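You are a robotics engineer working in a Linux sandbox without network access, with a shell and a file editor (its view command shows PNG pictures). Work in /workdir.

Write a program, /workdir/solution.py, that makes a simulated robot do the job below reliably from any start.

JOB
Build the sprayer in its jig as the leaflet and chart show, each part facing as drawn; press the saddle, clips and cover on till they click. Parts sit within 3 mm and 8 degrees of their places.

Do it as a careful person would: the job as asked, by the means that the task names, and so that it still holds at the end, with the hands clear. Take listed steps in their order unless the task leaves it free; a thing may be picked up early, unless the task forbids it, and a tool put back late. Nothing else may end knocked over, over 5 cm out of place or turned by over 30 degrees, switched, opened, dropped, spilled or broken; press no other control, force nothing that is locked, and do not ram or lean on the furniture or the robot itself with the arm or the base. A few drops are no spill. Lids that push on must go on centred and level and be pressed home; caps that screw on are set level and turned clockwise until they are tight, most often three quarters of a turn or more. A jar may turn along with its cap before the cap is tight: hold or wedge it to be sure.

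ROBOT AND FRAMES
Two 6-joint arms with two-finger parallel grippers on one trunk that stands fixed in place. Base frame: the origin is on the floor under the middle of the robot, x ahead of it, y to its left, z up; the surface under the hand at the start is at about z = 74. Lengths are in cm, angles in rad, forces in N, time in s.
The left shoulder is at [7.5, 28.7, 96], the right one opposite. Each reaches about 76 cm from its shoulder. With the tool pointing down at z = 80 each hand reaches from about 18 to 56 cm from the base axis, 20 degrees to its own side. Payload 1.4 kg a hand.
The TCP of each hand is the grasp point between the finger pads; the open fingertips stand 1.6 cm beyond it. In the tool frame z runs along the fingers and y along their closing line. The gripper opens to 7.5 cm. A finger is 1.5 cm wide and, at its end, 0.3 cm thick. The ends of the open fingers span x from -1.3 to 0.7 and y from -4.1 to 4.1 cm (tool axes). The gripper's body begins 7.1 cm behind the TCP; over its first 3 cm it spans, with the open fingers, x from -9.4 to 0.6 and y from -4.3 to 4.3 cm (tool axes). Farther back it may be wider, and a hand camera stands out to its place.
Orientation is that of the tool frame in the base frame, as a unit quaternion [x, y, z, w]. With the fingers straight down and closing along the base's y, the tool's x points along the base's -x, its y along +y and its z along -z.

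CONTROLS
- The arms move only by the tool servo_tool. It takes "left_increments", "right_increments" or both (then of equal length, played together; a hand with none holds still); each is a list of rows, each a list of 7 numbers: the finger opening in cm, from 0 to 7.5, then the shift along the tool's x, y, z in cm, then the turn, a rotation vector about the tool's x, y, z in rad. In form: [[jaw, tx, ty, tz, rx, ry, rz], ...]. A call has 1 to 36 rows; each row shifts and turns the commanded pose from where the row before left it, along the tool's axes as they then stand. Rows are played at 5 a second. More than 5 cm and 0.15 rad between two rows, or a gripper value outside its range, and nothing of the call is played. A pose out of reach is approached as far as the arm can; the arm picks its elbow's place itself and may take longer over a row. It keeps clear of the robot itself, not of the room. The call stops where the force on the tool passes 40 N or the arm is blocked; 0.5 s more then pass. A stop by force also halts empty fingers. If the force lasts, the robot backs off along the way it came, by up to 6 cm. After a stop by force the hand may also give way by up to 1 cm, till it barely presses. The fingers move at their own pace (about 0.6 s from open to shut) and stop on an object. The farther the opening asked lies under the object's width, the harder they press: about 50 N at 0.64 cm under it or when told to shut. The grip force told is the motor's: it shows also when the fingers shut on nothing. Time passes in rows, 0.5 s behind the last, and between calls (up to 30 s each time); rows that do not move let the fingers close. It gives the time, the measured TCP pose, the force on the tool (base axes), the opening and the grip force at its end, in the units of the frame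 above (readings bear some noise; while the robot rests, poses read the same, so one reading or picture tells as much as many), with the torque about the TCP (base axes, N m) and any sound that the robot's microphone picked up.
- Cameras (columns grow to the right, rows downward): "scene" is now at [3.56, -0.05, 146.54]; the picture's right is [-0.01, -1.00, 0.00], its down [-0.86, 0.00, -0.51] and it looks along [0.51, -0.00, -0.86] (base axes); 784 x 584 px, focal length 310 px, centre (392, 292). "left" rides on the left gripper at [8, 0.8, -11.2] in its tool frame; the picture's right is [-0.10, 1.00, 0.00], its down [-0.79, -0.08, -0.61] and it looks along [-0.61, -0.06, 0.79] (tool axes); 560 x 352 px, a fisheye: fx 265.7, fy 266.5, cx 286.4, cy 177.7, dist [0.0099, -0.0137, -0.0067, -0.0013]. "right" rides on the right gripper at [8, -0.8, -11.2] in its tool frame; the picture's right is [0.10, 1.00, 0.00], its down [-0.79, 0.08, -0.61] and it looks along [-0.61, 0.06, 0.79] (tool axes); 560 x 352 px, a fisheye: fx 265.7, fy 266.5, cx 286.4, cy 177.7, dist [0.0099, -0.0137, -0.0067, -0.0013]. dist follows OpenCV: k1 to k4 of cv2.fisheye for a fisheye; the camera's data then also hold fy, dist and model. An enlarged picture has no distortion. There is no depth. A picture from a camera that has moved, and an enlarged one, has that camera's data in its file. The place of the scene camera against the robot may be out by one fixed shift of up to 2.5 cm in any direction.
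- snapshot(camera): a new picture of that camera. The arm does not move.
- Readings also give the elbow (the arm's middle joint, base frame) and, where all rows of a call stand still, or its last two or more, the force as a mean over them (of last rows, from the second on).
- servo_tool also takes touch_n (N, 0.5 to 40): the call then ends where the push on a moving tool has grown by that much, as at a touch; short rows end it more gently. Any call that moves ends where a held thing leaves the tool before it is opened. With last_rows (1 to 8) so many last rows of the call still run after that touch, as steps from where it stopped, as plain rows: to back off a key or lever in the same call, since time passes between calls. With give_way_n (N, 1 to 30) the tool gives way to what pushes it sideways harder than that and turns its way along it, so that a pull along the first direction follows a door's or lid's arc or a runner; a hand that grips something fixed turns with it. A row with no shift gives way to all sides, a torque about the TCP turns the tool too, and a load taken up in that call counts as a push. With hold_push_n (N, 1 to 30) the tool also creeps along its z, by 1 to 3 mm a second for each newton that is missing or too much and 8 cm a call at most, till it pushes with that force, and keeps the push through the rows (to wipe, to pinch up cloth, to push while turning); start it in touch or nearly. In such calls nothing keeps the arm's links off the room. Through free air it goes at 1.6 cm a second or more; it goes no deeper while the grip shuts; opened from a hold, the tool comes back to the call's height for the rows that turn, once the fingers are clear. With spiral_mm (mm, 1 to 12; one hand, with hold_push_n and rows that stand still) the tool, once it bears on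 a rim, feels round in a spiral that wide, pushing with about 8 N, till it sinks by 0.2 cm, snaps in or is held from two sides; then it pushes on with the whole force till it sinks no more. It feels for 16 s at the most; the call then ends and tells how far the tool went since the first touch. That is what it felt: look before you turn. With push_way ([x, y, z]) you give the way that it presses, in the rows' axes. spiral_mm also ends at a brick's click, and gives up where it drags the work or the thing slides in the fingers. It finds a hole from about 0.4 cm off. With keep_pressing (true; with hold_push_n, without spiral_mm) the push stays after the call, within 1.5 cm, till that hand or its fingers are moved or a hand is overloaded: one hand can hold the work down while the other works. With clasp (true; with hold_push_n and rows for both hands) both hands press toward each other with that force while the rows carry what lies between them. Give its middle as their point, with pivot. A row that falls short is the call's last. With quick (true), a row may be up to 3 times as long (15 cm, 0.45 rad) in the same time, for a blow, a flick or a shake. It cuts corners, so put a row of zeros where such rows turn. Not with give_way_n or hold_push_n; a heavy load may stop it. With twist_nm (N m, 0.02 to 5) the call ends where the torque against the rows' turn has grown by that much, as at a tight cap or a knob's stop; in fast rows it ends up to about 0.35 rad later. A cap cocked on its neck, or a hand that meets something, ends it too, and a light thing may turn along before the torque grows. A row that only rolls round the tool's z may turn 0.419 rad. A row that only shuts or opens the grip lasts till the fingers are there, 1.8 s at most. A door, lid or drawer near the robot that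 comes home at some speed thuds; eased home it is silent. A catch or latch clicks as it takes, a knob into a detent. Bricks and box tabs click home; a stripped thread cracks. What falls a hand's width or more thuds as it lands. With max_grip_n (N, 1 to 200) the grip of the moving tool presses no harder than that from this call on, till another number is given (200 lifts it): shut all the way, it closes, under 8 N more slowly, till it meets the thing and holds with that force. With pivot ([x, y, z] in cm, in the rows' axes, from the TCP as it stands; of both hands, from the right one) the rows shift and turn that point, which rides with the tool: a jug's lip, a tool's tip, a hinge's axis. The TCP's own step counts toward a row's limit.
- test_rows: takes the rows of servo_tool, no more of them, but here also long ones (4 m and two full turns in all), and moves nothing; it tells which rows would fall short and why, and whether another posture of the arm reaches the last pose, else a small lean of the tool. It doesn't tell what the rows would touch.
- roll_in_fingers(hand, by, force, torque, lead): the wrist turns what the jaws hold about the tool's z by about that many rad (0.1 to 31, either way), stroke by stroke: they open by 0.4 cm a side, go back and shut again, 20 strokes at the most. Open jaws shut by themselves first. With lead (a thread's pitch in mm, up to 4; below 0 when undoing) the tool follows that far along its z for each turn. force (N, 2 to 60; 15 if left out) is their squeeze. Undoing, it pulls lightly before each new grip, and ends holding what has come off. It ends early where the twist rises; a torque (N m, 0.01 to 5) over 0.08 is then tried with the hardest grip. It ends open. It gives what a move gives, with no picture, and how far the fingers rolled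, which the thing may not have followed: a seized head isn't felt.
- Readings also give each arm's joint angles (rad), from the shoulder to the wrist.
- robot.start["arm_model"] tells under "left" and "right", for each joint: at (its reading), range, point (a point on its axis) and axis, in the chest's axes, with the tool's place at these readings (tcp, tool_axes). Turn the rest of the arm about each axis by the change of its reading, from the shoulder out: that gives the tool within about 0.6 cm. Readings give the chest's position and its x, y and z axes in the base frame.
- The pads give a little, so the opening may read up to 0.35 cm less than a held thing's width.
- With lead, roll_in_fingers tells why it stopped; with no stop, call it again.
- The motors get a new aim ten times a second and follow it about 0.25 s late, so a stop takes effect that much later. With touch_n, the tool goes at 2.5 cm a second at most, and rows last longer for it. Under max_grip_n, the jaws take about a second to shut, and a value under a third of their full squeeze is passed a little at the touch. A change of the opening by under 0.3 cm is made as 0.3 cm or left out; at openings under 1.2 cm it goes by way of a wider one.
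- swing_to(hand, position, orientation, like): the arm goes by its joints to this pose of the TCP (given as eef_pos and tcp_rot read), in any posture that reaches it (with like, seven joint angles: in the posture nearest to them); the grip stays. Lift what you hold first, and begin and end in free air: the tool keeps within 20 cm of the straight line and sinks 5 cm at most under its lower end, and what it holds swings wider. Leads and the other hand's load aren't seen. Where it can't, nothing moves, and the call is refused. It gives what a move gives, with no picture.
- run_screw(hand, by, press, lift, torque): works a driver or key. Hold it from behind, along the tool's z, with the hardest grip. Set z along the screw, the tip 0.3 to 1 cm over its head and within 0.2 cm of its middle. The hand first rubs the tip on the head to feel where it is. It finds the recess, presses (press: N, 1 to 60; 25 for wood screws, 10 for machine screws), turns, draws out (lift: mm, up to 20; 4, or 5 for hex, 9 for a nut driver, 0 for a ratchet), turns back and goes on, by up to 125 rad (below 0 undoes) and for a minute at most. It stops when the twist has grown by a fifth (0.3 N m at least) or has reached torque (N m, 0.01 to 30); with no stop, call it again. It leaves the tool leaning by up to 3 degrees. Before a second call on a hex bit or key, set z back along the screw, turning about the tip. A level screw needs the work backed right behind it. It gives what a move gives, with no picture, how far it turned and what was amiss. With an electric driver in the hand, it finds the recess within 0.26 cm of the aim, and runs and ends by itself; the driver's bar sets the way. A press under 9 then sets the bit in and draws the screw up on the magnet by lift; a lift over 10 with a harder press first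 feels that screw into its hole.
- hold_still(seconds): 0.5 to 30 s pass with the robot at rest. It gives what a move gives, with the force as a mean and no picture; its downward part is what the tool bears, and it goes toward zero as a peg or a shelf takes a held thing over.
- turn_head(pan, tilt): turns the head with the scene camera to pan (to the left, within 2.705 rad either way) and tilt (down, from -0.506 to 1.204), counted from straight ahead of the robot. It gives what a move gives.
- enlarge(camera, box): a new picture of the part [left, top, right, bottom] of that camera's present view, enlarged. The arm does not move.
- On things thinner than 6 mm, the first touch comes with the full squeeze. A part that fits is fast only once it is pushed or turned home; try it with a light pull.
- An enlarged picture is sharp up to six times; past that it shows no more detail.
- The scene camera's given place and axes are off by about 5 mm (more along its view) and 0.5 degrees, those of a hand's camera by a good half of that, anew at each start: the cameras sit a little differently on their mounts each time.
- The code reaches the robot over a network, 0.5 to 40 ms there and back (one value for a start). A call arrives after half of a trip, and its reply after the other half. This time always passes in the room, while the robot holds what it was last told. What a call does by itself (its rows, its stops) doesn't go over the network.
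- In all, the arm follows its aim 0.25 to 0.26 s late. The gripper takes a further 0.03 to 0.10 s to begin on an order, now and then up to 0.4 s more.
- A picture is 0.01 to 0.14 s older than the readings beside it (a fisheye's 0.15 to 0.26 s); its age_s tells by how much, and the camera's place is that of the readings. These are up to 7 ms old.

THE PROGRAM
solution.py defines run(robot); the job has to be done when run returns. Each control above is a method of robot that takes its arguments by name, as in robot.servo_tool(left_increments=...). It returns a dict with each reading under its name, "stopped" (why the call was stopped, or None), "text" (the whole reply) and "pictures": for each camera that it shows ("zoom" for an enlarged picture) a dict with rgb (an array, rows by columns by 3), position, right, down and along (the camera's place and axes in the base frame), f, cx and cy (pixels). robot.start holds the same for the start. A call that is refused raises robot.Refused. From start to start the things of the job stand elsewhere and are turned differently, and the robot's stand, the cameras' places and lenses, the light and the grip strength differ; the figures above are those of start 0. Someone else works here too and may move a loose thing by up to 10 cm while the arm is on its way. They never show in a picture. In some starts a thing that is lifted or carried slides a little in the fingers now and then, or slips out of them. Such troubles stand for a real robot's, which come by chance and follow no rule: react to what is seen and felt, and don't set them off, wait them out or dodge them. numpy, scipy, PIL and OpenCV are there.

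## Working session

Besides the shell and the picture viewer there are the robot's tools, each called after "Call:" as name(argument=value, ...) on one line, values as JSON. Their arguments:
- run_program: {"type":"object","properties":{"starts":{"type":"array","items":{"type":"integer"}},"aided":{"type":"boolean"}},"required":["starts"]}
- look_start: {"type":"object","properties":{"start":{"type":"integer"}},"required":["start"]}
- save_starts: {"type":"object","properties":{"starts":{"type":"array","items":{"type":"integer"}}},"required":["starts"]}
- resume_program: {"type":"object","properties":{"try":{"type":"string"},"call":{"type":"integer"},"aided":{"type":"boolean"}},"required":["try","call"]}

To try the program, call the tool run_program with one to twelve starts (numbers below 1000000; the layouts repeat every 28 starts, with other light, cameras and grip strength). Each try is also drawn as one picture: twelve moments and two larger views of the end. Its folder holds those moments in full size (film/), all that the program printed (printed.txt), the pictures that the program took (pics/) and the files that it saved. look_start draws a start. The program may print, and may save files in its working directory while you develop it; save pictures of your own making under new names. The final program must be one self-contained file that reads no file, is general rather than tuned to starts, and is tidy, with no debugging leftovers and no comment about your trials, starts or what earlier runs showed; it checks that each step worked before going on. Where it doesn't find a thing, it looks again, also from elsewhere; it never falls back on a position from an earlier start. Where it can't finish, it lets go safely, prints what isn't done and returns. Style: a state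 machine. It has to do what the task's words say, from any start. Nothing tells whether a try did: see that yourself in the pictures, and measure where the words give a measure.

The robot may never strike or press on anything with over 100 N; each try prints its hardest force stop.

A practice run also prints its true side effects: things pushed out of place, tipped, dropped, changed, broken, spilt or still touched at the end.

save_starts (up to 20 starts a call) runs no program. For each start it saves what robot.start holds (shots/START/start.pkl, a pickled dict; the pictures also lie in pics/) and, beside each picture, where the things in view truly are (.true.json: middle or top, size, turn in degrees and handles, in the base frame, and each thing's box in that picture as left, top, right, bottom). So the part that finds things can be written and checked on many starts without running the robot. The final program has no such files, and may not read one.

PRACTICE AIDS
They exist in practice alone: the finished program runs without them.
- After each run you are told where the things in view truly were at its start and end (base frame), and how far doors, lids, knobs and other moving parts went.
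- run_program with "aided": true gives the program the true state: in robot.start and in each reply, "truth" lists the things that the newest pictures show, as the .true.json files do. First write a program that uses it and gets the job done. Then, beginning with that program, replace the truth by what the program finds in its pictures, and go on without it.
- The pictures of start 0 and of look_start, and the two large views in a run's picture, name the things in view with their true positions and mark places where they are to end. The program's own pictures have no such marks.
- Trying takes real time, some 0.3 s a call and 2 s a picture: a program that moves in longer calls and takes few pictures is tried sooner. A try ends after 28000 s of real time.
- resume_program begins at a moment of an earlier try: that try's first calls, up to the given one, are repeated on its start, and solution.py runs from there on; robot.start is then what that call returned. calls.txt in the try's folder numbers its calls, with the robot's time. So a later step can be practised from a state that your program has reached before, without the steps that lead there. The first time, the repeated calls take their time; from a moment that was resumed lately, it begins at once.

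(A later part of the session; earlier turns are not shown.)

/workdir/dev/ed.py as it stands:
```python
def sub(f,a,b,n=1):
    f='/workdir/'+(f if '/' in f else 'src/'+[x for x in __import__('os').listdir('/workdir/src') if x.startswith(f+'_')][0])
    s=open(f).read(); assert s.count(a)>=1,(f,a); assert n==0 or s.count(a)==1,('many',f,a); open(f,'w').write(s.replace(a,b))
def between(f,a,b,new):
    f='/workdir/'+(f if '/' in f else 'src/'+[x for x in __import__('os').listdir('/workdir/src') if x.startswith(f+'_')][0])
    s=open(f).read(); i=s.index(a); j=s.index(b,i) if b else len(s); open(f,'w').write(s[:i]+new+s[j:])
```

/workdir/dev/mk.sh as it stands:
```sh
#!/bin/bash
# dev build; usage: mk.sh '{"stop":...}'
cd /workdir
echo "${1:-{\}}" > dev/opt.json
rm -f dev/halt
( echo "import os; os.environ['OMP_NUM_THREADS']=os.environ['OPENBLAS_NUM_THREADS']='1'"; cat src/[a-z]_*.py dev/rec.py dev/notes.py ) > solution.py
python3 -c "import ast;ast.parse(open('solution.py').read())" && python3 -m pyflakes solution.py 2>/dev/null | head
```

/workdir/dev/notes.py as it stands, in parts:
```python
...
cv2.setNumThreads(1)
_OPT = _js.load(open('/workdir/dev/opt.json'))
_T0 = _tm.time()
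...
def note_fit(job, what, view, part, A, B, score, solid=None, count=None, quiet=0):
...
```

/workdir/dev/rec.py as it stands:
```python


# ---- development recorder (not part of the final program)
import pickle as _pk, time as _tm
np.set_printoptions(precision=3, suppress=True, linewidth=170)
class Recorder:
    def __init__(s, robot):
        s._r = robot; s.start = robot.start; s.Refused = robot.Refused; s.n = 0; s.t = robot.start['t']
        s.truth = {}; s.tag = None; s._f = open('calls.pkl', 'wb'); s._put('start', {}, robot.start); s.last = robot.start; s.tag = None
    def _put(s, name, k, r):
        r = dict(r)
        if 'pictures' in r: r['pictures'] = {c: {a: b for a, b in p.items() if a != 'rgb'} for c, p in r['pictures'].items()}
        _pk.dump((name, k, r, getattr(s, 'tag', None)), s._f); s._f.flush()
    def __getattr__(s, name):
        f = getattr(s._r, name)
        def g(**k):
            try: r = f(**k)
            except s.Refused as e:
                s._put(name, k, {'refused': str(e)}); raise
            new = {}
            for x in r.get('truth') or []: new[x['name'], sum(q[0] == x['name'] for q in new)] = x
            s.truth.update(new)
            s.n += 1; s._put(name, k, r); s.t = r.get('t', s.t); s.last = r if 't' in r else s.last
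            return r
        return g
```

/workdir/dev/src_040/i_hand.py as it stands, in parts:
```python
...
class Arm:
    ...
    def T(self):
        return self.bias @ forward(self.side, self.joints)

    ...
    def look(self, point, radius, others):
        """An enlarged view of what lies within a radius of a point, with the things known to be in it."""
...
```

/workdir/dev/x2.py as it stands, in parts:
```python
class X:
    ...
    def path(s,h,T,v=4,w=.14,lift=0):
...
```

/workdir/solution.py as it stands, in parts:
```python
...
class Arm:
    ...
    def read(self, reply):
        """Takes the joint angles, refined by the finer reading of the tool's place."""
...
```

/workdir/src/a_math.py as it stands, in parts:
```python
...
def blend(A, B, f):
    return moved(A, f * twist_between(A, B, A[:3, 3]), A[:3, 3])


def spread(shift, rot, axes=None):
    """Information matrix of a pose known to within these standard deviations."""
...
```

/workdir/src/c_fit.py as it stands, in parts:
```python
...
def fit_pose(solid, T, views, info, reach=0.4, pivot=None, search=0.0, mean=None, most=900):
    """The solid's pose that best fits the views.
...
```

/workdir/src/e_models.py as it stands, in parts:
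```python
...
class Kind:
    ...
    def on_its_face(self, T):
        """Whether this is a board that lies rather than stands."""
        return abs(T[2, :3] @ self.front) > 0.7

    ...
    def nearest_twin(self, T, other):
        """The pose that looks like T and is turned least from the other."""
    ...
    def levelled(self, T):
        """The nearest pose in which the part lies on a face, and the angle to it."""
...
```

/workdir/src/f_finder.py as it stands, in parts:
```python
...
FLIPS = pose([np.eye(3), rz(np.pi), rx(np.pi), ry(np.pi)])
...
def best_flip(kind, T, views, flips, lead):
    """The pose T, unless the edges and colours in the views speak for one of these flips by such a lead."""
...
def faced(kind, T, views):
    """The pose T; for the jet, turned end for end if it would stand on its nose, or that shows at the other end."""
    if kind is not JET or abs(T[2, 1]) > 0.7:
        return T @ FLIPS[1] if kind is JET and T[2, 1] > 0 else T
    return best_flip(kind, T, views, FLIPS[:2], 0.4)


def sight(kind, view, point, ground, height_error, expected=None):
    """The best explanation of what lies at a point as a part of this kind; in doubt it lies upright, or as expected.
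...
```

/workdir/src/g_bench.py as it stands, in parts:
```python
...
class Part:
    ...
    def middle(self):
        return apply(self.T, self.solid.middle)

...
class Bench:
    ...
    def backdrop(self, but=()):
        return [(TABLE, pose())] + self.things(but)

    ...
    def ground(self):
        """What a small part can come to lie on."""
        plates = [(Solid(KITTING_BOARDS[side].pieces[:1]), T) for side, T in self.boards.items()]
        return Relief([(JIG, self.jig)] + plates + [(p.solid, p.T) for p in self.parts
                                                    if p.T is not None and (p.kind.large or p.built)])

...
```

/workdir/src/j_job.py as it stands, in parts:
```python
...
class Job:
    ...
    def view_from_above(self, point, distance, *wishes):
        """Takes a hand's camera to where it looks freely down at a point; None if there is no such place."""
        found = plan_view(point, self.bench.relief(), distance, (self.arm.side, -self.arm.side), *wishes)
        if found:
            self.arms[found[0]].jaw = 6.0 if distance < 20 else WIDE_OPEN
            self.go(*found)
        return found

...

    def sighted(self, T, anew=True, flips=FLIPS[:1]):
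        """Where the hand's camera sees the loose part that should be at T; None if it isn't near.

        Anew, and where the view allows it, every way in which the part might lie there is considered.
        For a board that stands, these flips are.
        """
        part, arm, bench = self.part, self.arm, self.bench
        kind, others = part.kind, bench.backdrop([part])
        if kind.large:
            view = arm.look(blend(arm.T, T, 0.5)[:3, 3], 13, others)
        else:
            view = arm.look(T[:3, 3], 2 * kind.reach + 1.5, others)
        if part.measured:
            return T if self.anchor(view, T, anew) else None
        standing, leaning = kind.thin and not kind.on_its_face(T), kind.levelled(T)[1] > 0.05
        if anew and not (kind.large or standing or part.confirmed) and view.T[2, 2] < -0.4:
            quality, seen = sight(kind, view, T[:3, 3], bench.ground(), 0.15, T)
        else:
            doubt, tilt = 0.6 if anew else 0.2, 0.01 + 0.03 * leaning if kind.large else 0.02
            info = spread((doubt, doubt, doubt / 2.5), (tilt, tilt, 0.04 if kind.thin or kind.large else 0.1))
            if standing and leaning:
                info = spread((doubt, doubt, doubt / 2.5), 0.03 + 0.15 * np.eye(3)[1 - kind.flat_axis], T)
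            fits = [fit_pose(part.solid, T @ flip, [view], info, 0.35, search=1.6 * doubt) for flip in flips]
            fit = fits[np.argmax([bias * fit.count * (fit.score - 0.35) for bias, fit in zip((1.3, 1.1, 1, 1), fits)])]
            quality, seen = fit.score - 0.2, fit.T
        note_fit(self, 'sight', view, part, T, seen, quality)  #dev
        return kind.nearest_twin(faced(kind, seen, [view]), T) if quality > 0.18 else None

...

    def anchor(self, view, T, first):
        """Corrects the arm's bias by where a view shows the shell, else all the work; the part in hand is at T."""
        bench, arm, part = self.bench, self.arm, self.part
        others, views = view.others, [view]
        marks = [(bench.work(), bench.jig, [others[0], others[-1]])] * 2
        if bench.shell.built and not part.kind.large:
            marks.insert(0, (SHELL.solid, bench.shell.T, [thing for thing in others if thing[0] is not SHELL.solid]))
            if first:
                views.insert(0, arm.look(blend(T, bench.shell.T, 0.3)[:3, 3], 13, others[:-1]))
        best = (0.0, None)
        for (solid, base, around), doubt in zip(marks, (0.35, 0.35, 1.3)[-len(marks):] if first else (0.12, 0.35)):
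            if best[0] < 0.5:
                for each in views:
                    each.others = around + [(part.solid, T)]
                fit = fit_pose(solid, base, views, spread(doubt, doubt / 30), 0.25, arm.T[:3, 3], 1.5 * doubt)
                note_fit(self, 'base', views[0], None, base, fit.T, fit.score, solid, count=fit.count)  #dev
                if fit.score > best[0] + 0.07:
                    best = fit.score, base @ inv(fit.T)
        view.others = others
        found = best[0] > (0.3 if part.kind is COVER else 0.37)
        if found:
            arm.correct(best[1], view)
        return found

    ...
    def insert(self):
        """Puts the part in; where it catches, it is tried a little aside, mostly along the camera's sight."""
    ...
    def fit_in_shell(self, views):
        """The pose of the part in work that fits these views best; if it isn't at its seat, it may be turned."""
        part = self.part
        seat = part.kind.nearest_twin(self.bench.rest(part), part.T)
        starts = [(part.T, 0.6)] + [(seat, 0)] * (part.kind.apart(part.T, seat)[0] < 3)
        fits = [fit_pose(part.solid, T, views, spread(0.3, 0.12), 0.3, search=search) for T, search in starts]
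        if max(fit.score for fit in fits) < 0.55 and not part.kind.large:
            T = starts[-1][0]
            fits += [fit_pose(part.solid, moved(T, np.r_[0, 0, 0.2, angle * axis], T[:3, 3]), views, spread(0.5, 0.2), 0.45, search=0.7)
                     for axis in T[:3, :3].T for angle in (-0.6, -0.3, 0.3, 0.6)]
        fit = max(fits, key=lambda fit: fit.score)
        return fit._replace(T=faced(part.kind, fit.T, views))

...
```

```bash
cd /workdir; cp -r src dev/src_041; cat dev/ed.py; python3 - <<'E'
import sys
sys.path.insert(0,'/workdir/dev')
from ed import *
between('j', "    def sighted(self, T, anew=True", "    def anchor(self", '''    def sighted(self, T, anew=True, doubted=False):
        """Where the hand's camera sees the loose part that should be at T; None if it isn't near.

        Anew, and where the view allows it, every way in which the part might lie there is considered;
        for a board that is thought to stand, only where that is doubted.
        """
        part, arm, bench = self.part, self.arm, self.bench
        kind, others = part.kind, bench.backdrop([part])
        if kind.large:
            view = arm.look(blend(arm.T, T, 0.5)[:3, 3], 13, others)
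        else:
            view = arm.look(T[:3, 3], 2 * kind.reach + 1.5, others)
        if part.measured:
            return T if self.anchor(view, T, anew) else None
        standing, leaning = kind.thin and not kind.on_its_face(T), kind.levelled(T)[1] > 0.05
        any_way = anew and not (kind.large or standing or part.confirmed) and view.T[2, 2] < -0.4
        if not any_way:
            doubt, tilt = 0.6 if anew else 0.2, 0.01 + 0.03 * leaning if kind.large else 0.02
            info = spread((doubt, doubt, doubt / 2.5), (tilt, tilt, 0.04 if kind.thin or kind.large else 0.1))
            if standing and leaning:
                info = spread((doubt, doubt, doubt / 2.5), 0.03 + 0.15 * np.eye(3)[1 - kind.flat_axis], T)
            fit = fit_pose(part.solid, T, [view], info, 0.35, search=1.6 * doubt)
            quality, seen = fit.score - 0.2, fit.T
            if doubted and standing:
                seen, any_way = best_flip(kind, seen, [view], FLIPS, 4), quality < 0.18
        if any_way:
            quality, seen = sight(kind, view, T[:3, 3], bench.ground(), 0.15, T)
        note_fit(self, 'sight', view, part, T, seen, quality)  #dev
        return kind.nearest_twin(faced(kind, seen, [view]), T) if quality > 0.18 else None

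    def sighted_from_above(self):
        """Like sighted, from a free view; a board is looked at from the front, which tells which way up it is."""
        part, kind = self.part, self.part.kind
        part.confirmed = False
        if self.view_from_above(part.middle(), 27 if kind.large else 19, (), kind.front[None] @ part.T[:3, :3].T):
            return self.sighted(part.T, True, True)

''')
sub('j', "        return fit._replace(T=faced(part.kind, fit.T, views))", "        return fit._replace(T=best_flip(part.kind, fit.T, views, FLIPS, 20) if part.kind.thin else faced(part.kind, fit.T, views))")
E
grep -n "def sighted_from_above" -A8 src/j_job.py | head -30; grep -n "def anchor" src/j_job.py; cat src/e_models.py | sed -n 1,140p
```

```text
def sub(f,a,b,n=1):
    f='/workdir/'+(f if '/' in f else 'src/'+[x for x in __import__('os').listdir('/workdir/src') if x.startswith(f+'_')][0])
    s=open(f).read(); assert s.count(a)>=1,(f,a); assert n==0 or s.count(a)==1,('many',f,a); open(f,'w').write(s.replace(a,b))
def between(f,a,b,new):
    f='/workdir/'+(f if '/' in f else 'src/'+[x for x in __import__('os').listdir('/workdir/src') if x.startswith(f+'_')][0])
    s=open(f).read(); i=s.index(a); j=s.index(b,i) if b else len(s); open(f,'w').write(s[:i]+new+s[j:])
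190:    def sighted_from_above(self):
191-        """Like sighted, from a free view; a board is looked at from the front, which tells which way up it is."""
192-        part, kind = self.part, self.part.kind
193-        part.confirmed = False
194-        if self.view_from_above(part.middle(), 27 if kind.large else 19, (), kind.front[None] @ part.T[:3, :3].T):
195-            return self.sighted(part.T, True, True)
196-
197-    def anchor(self, view, T, first):
198-        """Corrects the arm's bias by where a view shows the shell, else all the work; the part in hand is at T."""
197:    def anchor(self, view, T, first):
# ---------------------------------------------------------------- shapes of the things
# Frame of the sprayer: x from the handle to the barrel, y from the jet to the motor,
# z up from the shell's rim. Each part's own frame has these axes when it is seated.

TABLE_Z = 74.0
PLATE = 1.0
SHELL_IN_JIG = (0.02, 0.04, 2.95)
BARREL = 6.0
HANDLE_POSTS = [(2.0, 8.3), (2.0, 0.9), (-8.14, 8.31), (-8.14, 1.3)]
BARREL_POSTS = [(8.15, 10.0), (3.85, 10.0), (7.965, 1.2), (8.05, -9.8), (3.94, -9.8)]


def rounded(x, y, radius, grow=0.0):
    """Outline of a rectangle with round corners, grown on every side."""
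    corners = [(x[1] - radius, y[1] - radius), (x[0] + radius, y[1] - radius),
               (x[0] + radius, y[0] + radius), (x[1] - radius, y[0] + radius)]
    angles = (np.arange(4)[:, None] + np.arange(5) / 4) * np.pi / 2
    return (np.array(corners)[:, None] + (radius + grow) * np.stack([np.cos(angles), np.sin(angles)], -1)
            ).reshape(-1, 2)


def handle_outline(grow=0.0, back=2.99):
    return rounded((-9.25, back), (0.19, 9.31), 1.36, grow)


def window_outline(grow=0.0):
    return rounded((-7.23, 1.29), (1.70, 5.70), 0.89, grow)


def loft(loops, paint, sharp=True):
    """A closed band whose cross sections run through the loops, given as (outline, level)."""
    sections = np.stack([ring(outline, 2, level) for outline, level in loops], 1)
    return [Piece(a, b, paint, sharp=sharp) for a, b in zip(sections, np.roll(sections, -1, 0))]


def chamfered(axis, face, way, thick, span, floor, top, chamfer, paint):
    """A wall that faces against way along the axis, with a lead-in at its top."""
    profile = [(face, floor), (face + way * thick, floor), (face + way * thick, top),
               (face + way * chamfer, top), (face, top - chamfer)]
    return prism(profile, 1 - axis, *span, paint)


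def guides(axis, middle, half, thick, span, floor, top):
    return [chamfered(axis, middle + way * half, way, thick, span, floor, top, 0.15, 'grey') for way in (-1, 1)]


def cradle(axis, place, half, bed, ribs, floor, top=-0.05):
    """Ribs across the axis and two end stops round a part with these half sizes."""
    thin = half[axis] < 0.5
    pieces = guides(1 - axis, place[1 - axis], half[1 - axis], 0.21,
                    about(place[axis], min(0.6, half[axis] + 0.21)), floor, -0.4)
    for rib in ribs:
        spans = [about(place[axis], half[axis]), about(rib, 0.205)]
        pieces += guides(axis, place[axis], half[axis], 0.21 if thin else 0.3, spans[1], floor, top)
        pieces.append(box(spans[axis], spans[1 - axis], (floor, bed), 'grey'))
    return pieces


def ledges(axis, place, reach, bed, floor, top):
    """The two pockets that take the legs of a clip whose width lies along the axis."""
    pieces = []
    for way in (-1, 1):
        spans = [about(place[axis], 0.657), sorted(place[1 - axis] + way * np.array(reach))]
        pieces += guides(axis, place[axis], 0.657, 0.25, spans[1], floor, top)
        pieces.append(box(spans[axis], spans[1 - axis], (floor, bed), 'grey'))
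    return pieces


SEATS = {'water pump': (BARREL, 2.053, 0.14), 'pump motor': (BARREL, 6.706, 0.04),
         'inlet valve': (BARREL, -5.994, 0.29), 'inline filter': (BARREL, -2.294, 0.045),
         'brass jet': (BARREL, -9.551, 0.047), 'lamp board': (BARREL, -7.947, 0.05),
         'trigger switch': (2.143, 4.003, 0.27), 'battery cell': (-3.276, 7.509, 0.25),
         'charging board': (-8.09, 4.702, 0.0), 'control board': (-3.022, 0.768, 0.0),
         'far cell clip': (-1.77, 7.509, 0.6), 'near cell clip': (-4.778, 7.509, 0.6),
         'motor saddle': (BARREL, 6.706, 0.64), 'vented cover': (0, 0, 0)}


def shell_solid():
    deep, floor = -2.3, -1.64
    pieces = [rod(1.42, 0, 2.13, 2.89, 'grey', (-6.02, 0.05), bevel=0.1),
              prism(circle(0.3, (-6.02, 0.05), 8), 0, 1.6, 2.13, 'grey', sharp=False)]
    for way in (-1, 1):
        end = [(3.25, 0), (8.75, 0), (8.5, -1.2), (7.2, -2.2), (4.8, -2.2), (3.5, -1.2)]
        pieces += [box(sorted(BARREL + way * np.array([2.75, 3.05])), (-11.1, 11.1), (-0.5, 0), 'grey'),
                   box(sorted(BARREL + way * np.array([3.05, 3.25])), (-0.24, 9.38), (-0.5, 0), 'grey'),
                   prism(end, 1, *sorted((way * 10.7, way * 11.1)), 'grey')]
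    for a in np.arange(8) * np.pi / 8:
        section = [(BARREL + r * math.cos(t), -0.45 - (r - 1.0) * math.sin(t))
                   for r, t in ((2.75, a), (3.05, a), (3.05, a + np.pi / 8), (2.75, a + np.pi / 8))]
        pieces.append(prism(section, 1, -11.1, 11.1, 'grey', sharp=False))
    for outer, inner, low in ((handle_outline(), handle_outline(-0.31), floor),
                              (window_outline(0.31), window_outline(), -1.95)):
        pieces += loft([(outer, low), (outer, 0), (inner, 0), (inner, low)], 'grey')
    pieces += loft([(handle_outline(-0.2), -1.95), (handle_outline(), floor), (window_outline(0.1), floor),
                    (window_outline(0.1), -1.95)], 'grey', sharp=False)
    for outside, inside, way in ((0.19, 0.5, 1), (9.31, 9.0, -1)):
        pieces += [box((1.4, 2.9), sorted((outside, inside)), (floor, 0), 'grey'),
                   prism([(2.9, inside), (1.9, inside), (2.9, inside + way)], 2, floor, 0, 'grey', sharp=False)]
    for posts, top in ((BARREL_POSTS, 1.165), (HANDLE_POSTS, 1.05)):
        pieces += [rod(0.265, 2, -1.5, top, 'grey', at, sides=12) for at in posts]
    pieces += cradle(0, SEATS['pump motor'], (1.387, 2.136), -1.31, (8.307, 5.104), deep)
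    pieces += cradle(0, SEATS['water pump'], (1.336, 1.784), -1.16, (3.252, 1.851), deep)
    pieces += cradle(0, SEATS['inline filter'], (0.935, 1.63), -0.855, (-1.196, -3.39), deep)
    pieces += cradle(0, SEATS['inlet valve'], (0.937, 1.136), -0.76, (-5.243, -6.746), deep)
    pieces += cradle(0, SEATS['brass jet'], (0.835, 0.836), -0.753, (-9.149,), deep)
    pieces += cradle(1, SEATS['lamp board'], (1.738, 0.113), -1.55, (4.546, 7.454), deep)
    pieces += cradle(1, SEATS['battery cell'], (3.294, 0.938), -0.653, (-0.368, -6.184), floor, top=0.26)
    pieces += cradle(0, SEATS['trigger switch'], (0.354, 1.435), -0.75, (5.0, 3.0), floor)
    pieces += cradle(1, SEATS['control board'], (3.548, 0.113), -1.3, (0.187, -6.231), floor)
    pieces += cradle(0, SEATS['charging board'], (0.113, 2.04), -1.3, (6.41, 3.0), floor)
    for name in ('far cell clip', 'near cell clip'):
        pieces += ledges(0, SEATS[name], (0.956, 1.416), -0.25, floor, 0.15)
    return Solid(pieces + ledges(1, SEATS['motor saddle'], (1.416, 1.877), -0.36, deep, 0.05))


def cover_solid():
    pieces = []
    for radius, top, span in ((3.05, 2.53, (-11.1, 11.1)), (3.25, 2.75, (-0.24, 9.38))):
        dome = [(BARREL + radius * math.cos(a), 0.7 + (top - 0.7) * math.sin(a)) for a in np.linspace(0, np.pi, 17)]
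        pieces.append(prism([(BARREL + radius, 0)] + dome + [(BARREL - radius, 0)], 1, *span, 'white'))
    edge = [(0, 0)] + [(0.26 * (1 - math.cos(a)), 1.68 + 0.26 * math.sin(a)) for a in np.linspace(0, np.pi / 2, 4)]
    pieces += loft([(handle_outline(-inset, 4.5), z) for inset, z in edge]
                   + [(window_outline(inset), z) for inset, z in edge[::-1]], 'white')
    return Solid(pieces + [rod(0.32, 2, 1.93, 1.944, 'any', at, sides=12) for at in HANDLE_POSTS])


# The jig's blocks: the axis they face along, their inner face, the way outward, and their span.
BLOCKS = [(1, 9.426, 1, (-5.01, -1.5)), (1, 0.156, -1, (-5.01, -1.5)), (0, -9.293, -1, (3.03, 6.55)),
          (0, 9.348, 1, (5.04, 8.05)), (0, 9.237, 1, (-10.28, -8.05)), (0, 2.823, -1, (-10.28, -8.05))]
BLOCK_THICKNESS, BLOCK_HEIGHT = 1.25, 2.82


def jig_solid():
    pads = [((-8.84, -7.63), (1.02, 8.57), 1.0), ((4.83, 7.25), (8.05, 9.06), 0.38),
            ((4.83, 7.25), (0.51, 2.53), 0.28), ((4.83, 7.25), (-9.57, -8.56), 0.38)]
    return Solid([box((-11.25, 11.25), (-13.1, 13.1), (-PLATE, 0), 'grey', bevel=0.1)]
                 + [chamfered(axis, face, way, BLOCK_THICKNESS, span, 0, BLOCK_HEIGHT, 0.4, 'blue')
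                    for axis, face, way, span in BLOCKS]
                 + [box(x, y, (0, height), 'blue') for x, y, height in pads])
```

```bash
cd /workdir; cat dev/t_find.py | head -60
```

```text
import sys;sys.path.insert(0,'/workdir/dev')
from lib import *
def compare(b,truth,v=None):
    ims=[];D=[];out=[]
    for p in b.parts:
        tr=[x for x in truth if x['name'] in p.name]
        if p.T is None or not tr: out.append((p.name,None,'' if tr else 'no truth'));continue
        c=p.middle();x=min(tr,key=lambda x:norm(c-x['centre']));D.append(c-x['centre'])
        R=p.T[:3,:3];yaw=math.atan2(R[1,0],R[0,0])/DEG-90;tilt=math.acos(np.clip(R[2,2],-1,1))/DEG
        if p.kind.round_axis is None:
            dy=(yaw-x['yaw']+180)%360-180
            if len(p.kind.twins)==2: dy=(dy+90)%180-90
            bad=abs(tilt-x['tilt'])>6 or (abs(dy)>6 and x['tilt']<60)
        else:
            a=R[:,p.kind.round_axis];yaw=math.atan2(a[1],a[0])/DEG-(180 if p.kind.round_axis else 90);dy=(yaw-x['yaw']+180)%360-180
            if len(p.kind.twins)==48: dy=(dy+90)%180-90
            bad=abs(dy)>6
        out.append((p.name,D[-1],'dyaw %.0f tilt %.0f/%d'%(dy,tilt,x['tilt']) if bad else ''))
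    m=np.median(D,0);print('  offset',m,end=' ')
    for n,d,s in out:
        if d is None or s or norm(d-m)>.6: print('|',n,None if d is None else (d-m).round(1),s,end=' ')
    print()
if __name__=='__main__':
  for run in sys.argv[1:]:
    v,truth=mosaic_view(run);b=Bench();t=time.time();b.find_jig(v);b.survey(v);print(run,round(time.time()-t),end='')
    pickle.dump((b.jig,b.boards,b.top,b.walls,[p.T for p in b.parts]),open('/tmp/bench_%s.pkl'%run.split('start')[1],'wb'))
    compare(b,truth)
```

```bash
cd /workdir; cat > dev/final.sh <<'E'
#!/bin/bash
# final build
cd /workdir
cat src/[a-z]_*.py | grep -v '#dev$' > solution.py
python3 -c "import ast;ast.parse(open('solution.py').read())" && python3 -m pyflakes solution.py | head -20
wc solution.py
E
chmod +x dev/final.sh; dev/final.sh; head -40 solution.py; grep -n "note\|#dev\|open(" solution.py | head; dev/mk.sh '{}'; cd dev; timeout 560 python3 t_find.py 039_start71 039_start73 039_start76 039_start81 041_start0 041_start1 041_start2 041_start3 041_start4 041_start5 2>&1 | cut -c1-250
```

```text
  2977  19215 155285 solution.py
"""Builds the mist sprayer in its jig with two arms.

The parts, the jig and the grippers are described by small solid models. Every pose is
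measured by fitting these models to the edges in the cameras' pictures. A state machine
takes the leaflet's steps in order: find, plan, pick, (turn over), seat, press, check.
Lengths are in cm, angles in rad, forces in N.
"""
import functools
import itertools
import math
import re
from collections import Counter, namedtuple

import cv2
import numpy as np
from scipy.linalg import block_diag
from scipy.optimize import linprog
from scipy.spatial import ConvexHull
from scipy.spatial.transform import Rotation

# ---------------------------------------------------------------- rigid motions

EX, EY, EZ = np.eye(3)
DEG = math.pi / 180


def pose(rot=np.eye(3), at=(0, 0, 0)):
    """A 4 x 4 rigid motion, or a stack of them."""
    rot, at = np.asarray(rot), np.asarray(at)
    T = np.zeros(np.broadcast_shapes(rot.shape[:-2], at.shape[:-1]) + (4, 4))
    T[..., :3, :3], T[..., :3, 3], T[..., 3, 3] = rot, at, 1
    return T


def inv(T):
    back = np.swapaxes(T[..., :3, :3], -1, -2)
    return pose(back, -(back @ T[..., :3, 3:])[..., 0])


def apply(T, points):
numpy/_core/fromnumeric.py:3860: RuntimeWarning: Mean of empty slice.
  return _methods._mean(a, axis=axis, dtype=dtype,
numpy/_core/_methods.py:144: RuntimeWarning: invalid value encountered in scalar divide
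  ret = ret.dtype.type(ret / rcount)
039_start71 30  offset nan | lower shell None no truth | water pump None no truth | pump motor None no truth | inlet valve None no truth | inline filter None no truth | brass jet None no truth | lamp board None no truth | trigger switch None no truth
039_start73 25  offset nan | lower shell None no truth | water pump None no truth | pump motor None no truth | inlet valve None no truth | inline filter None no truth | brass jet None no truth | lamp board None no truth | trigger switch None no truth
039_start76 34  offset nan | lower shell None no truth | water pump None no truth | pump motor None no truth | inlet valve None no truth | inline filter None no truth | brass jet None no truth | lamp board None no truth | trigger switch None no truth
039_start81 30  offset nan | lower shell None no truth | water pump None no truth | pump motor None no truth | inlet valve None no truth | inline filter None no truth | brass jet None no truth | lamp board None no truth | trigger switch None no truth
041_start0 37  offset [ 0.742 -0.4    0.003] 
041_start1 32  offset [-0.946  0.606  0.004] 
041_start2 40  offset [-0.117 -1.138  0.002] 
041_start3 30  offset [-0.623 -0.146  0.004] 
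041_start4 28  offset [1.208 0.33  0.01 ] | motor saddle [-0.5  0.   0.5]  
041_start5 24  offset [0.922 0.513 0.002] 
python3.13: No module named pyflakes
```

```bash
cd /workdir; cat > dev/lint.py <<'E'
import ast,builtins,sys,symtable,re
from collections import Counter
src=open(sys.argv[1]).read();tree=ast.parse(src)
top=symtable.symtable(src,'s','exec')
G={s.get_name() for s in top.get_symbols() if s.is_assigned() or s.is_imported() or s.is_namespace()}
def walk(t):
    for s in t.get_symbols():
        if s.is_global() and s.is_referenced() and s.get_name() not in G and not hasattr(builtins,s.get_name()): print('undefined',s.get_name(),'in',t.get_name(),t.get_lineno())
        if t.get_type()=='function' and s.is_local() and not s.is_referenced() and s.get_name() not in('_','self') and not s.get_name().startswith('.'):
            if not any(s.get_name() in [x.get_name() for x in c.get_symbols()] for c in t.get_children()): print('unused local',s.get_name(),'in',t.get_name(),t.get_lineno())
    for c in t.get_children(): walk(c)
walk(top)
words=Counter(re.findall(r'\w+',src))
for g in sorted(G):
    if words[g]<2: print('unused global',g)
for n in ast.walk(tree):
    if isinstance(n,ast.FunctionDef) and words[n.name]<2 and not n.name.startswith('__'): print('unused def',n.name)
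attrs=Counter(n.attr for n in ast.walk(tree) if isinstance(n,ast.Attribute) and isinstance(n.ctx,ast.Load))
for n in ast.walk(tree):
    if isinstance(n,ast.Attribute) and isinstance(n.ctx,ast.Store) and not attrs[n.attr]: print('attr never read',n.attr,n.lineno)
print('longest line',max(map(len,src.split('\n'))),'lines>120:',sum(len(l)>120 for l in src.split('\n')))
E
sed -i 's#python3 -m pyflakes solution.py 2>/dev/null | head#true#' dev/mk.sh; sed -i 's#python3 -m pyflakes solution.py#python3 dev/lint.py solution.py#' dev/final.sh; dev/final.sh; dev/mk.sh '{}'
```

```text
unused local paint in loft 659
unused local sharp in loft 659
unused local axis in guides 672
unused local middle in guides 672
unused local half in guides 672
unused local thick in guides 672
unused local span in guides 672
unused local floor in guides 672
unused local top in guides 672
unused local top in shell_solid 707
unused local top in cover_solid 745
unused local outer in arch 784
unused local radius in banded 793
unused local axis in banded 793
unused local gap in hand_solid 971
unused local way in hand_solid 971
unused local z in hand_solid 971
unused local outer in finger_points 985
unused local kind in find_fallen 1129
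unused local ground in find_fallen 1129
  2977  19215 155285 solution.py
```

```bash
cd /workdir; sed -i 's#python3 dev/lint.py solution.py | head -20#python3 dev/lint.py solution.py | grep -v "unused local" | head -20#' dev/final.sh; dev/final.sh; dev/mk.sh '{}'; cat dev/opt.json; grep -n "drill" dev/*.py | head -5
```

```text
longest line 136 lines>120: 30
  2977  19215 155285 solution.py
{}
dev/notes.py:43:            if _OPT.get('drill'): _drill(job)
dev/notes.py:116:def _drill(job):
dev/notes.py:127:            raise Stopped('drill')
dev/notes.py:132:                if not any(w in p.name for w in _OPT['drill']) and not p.built:
```

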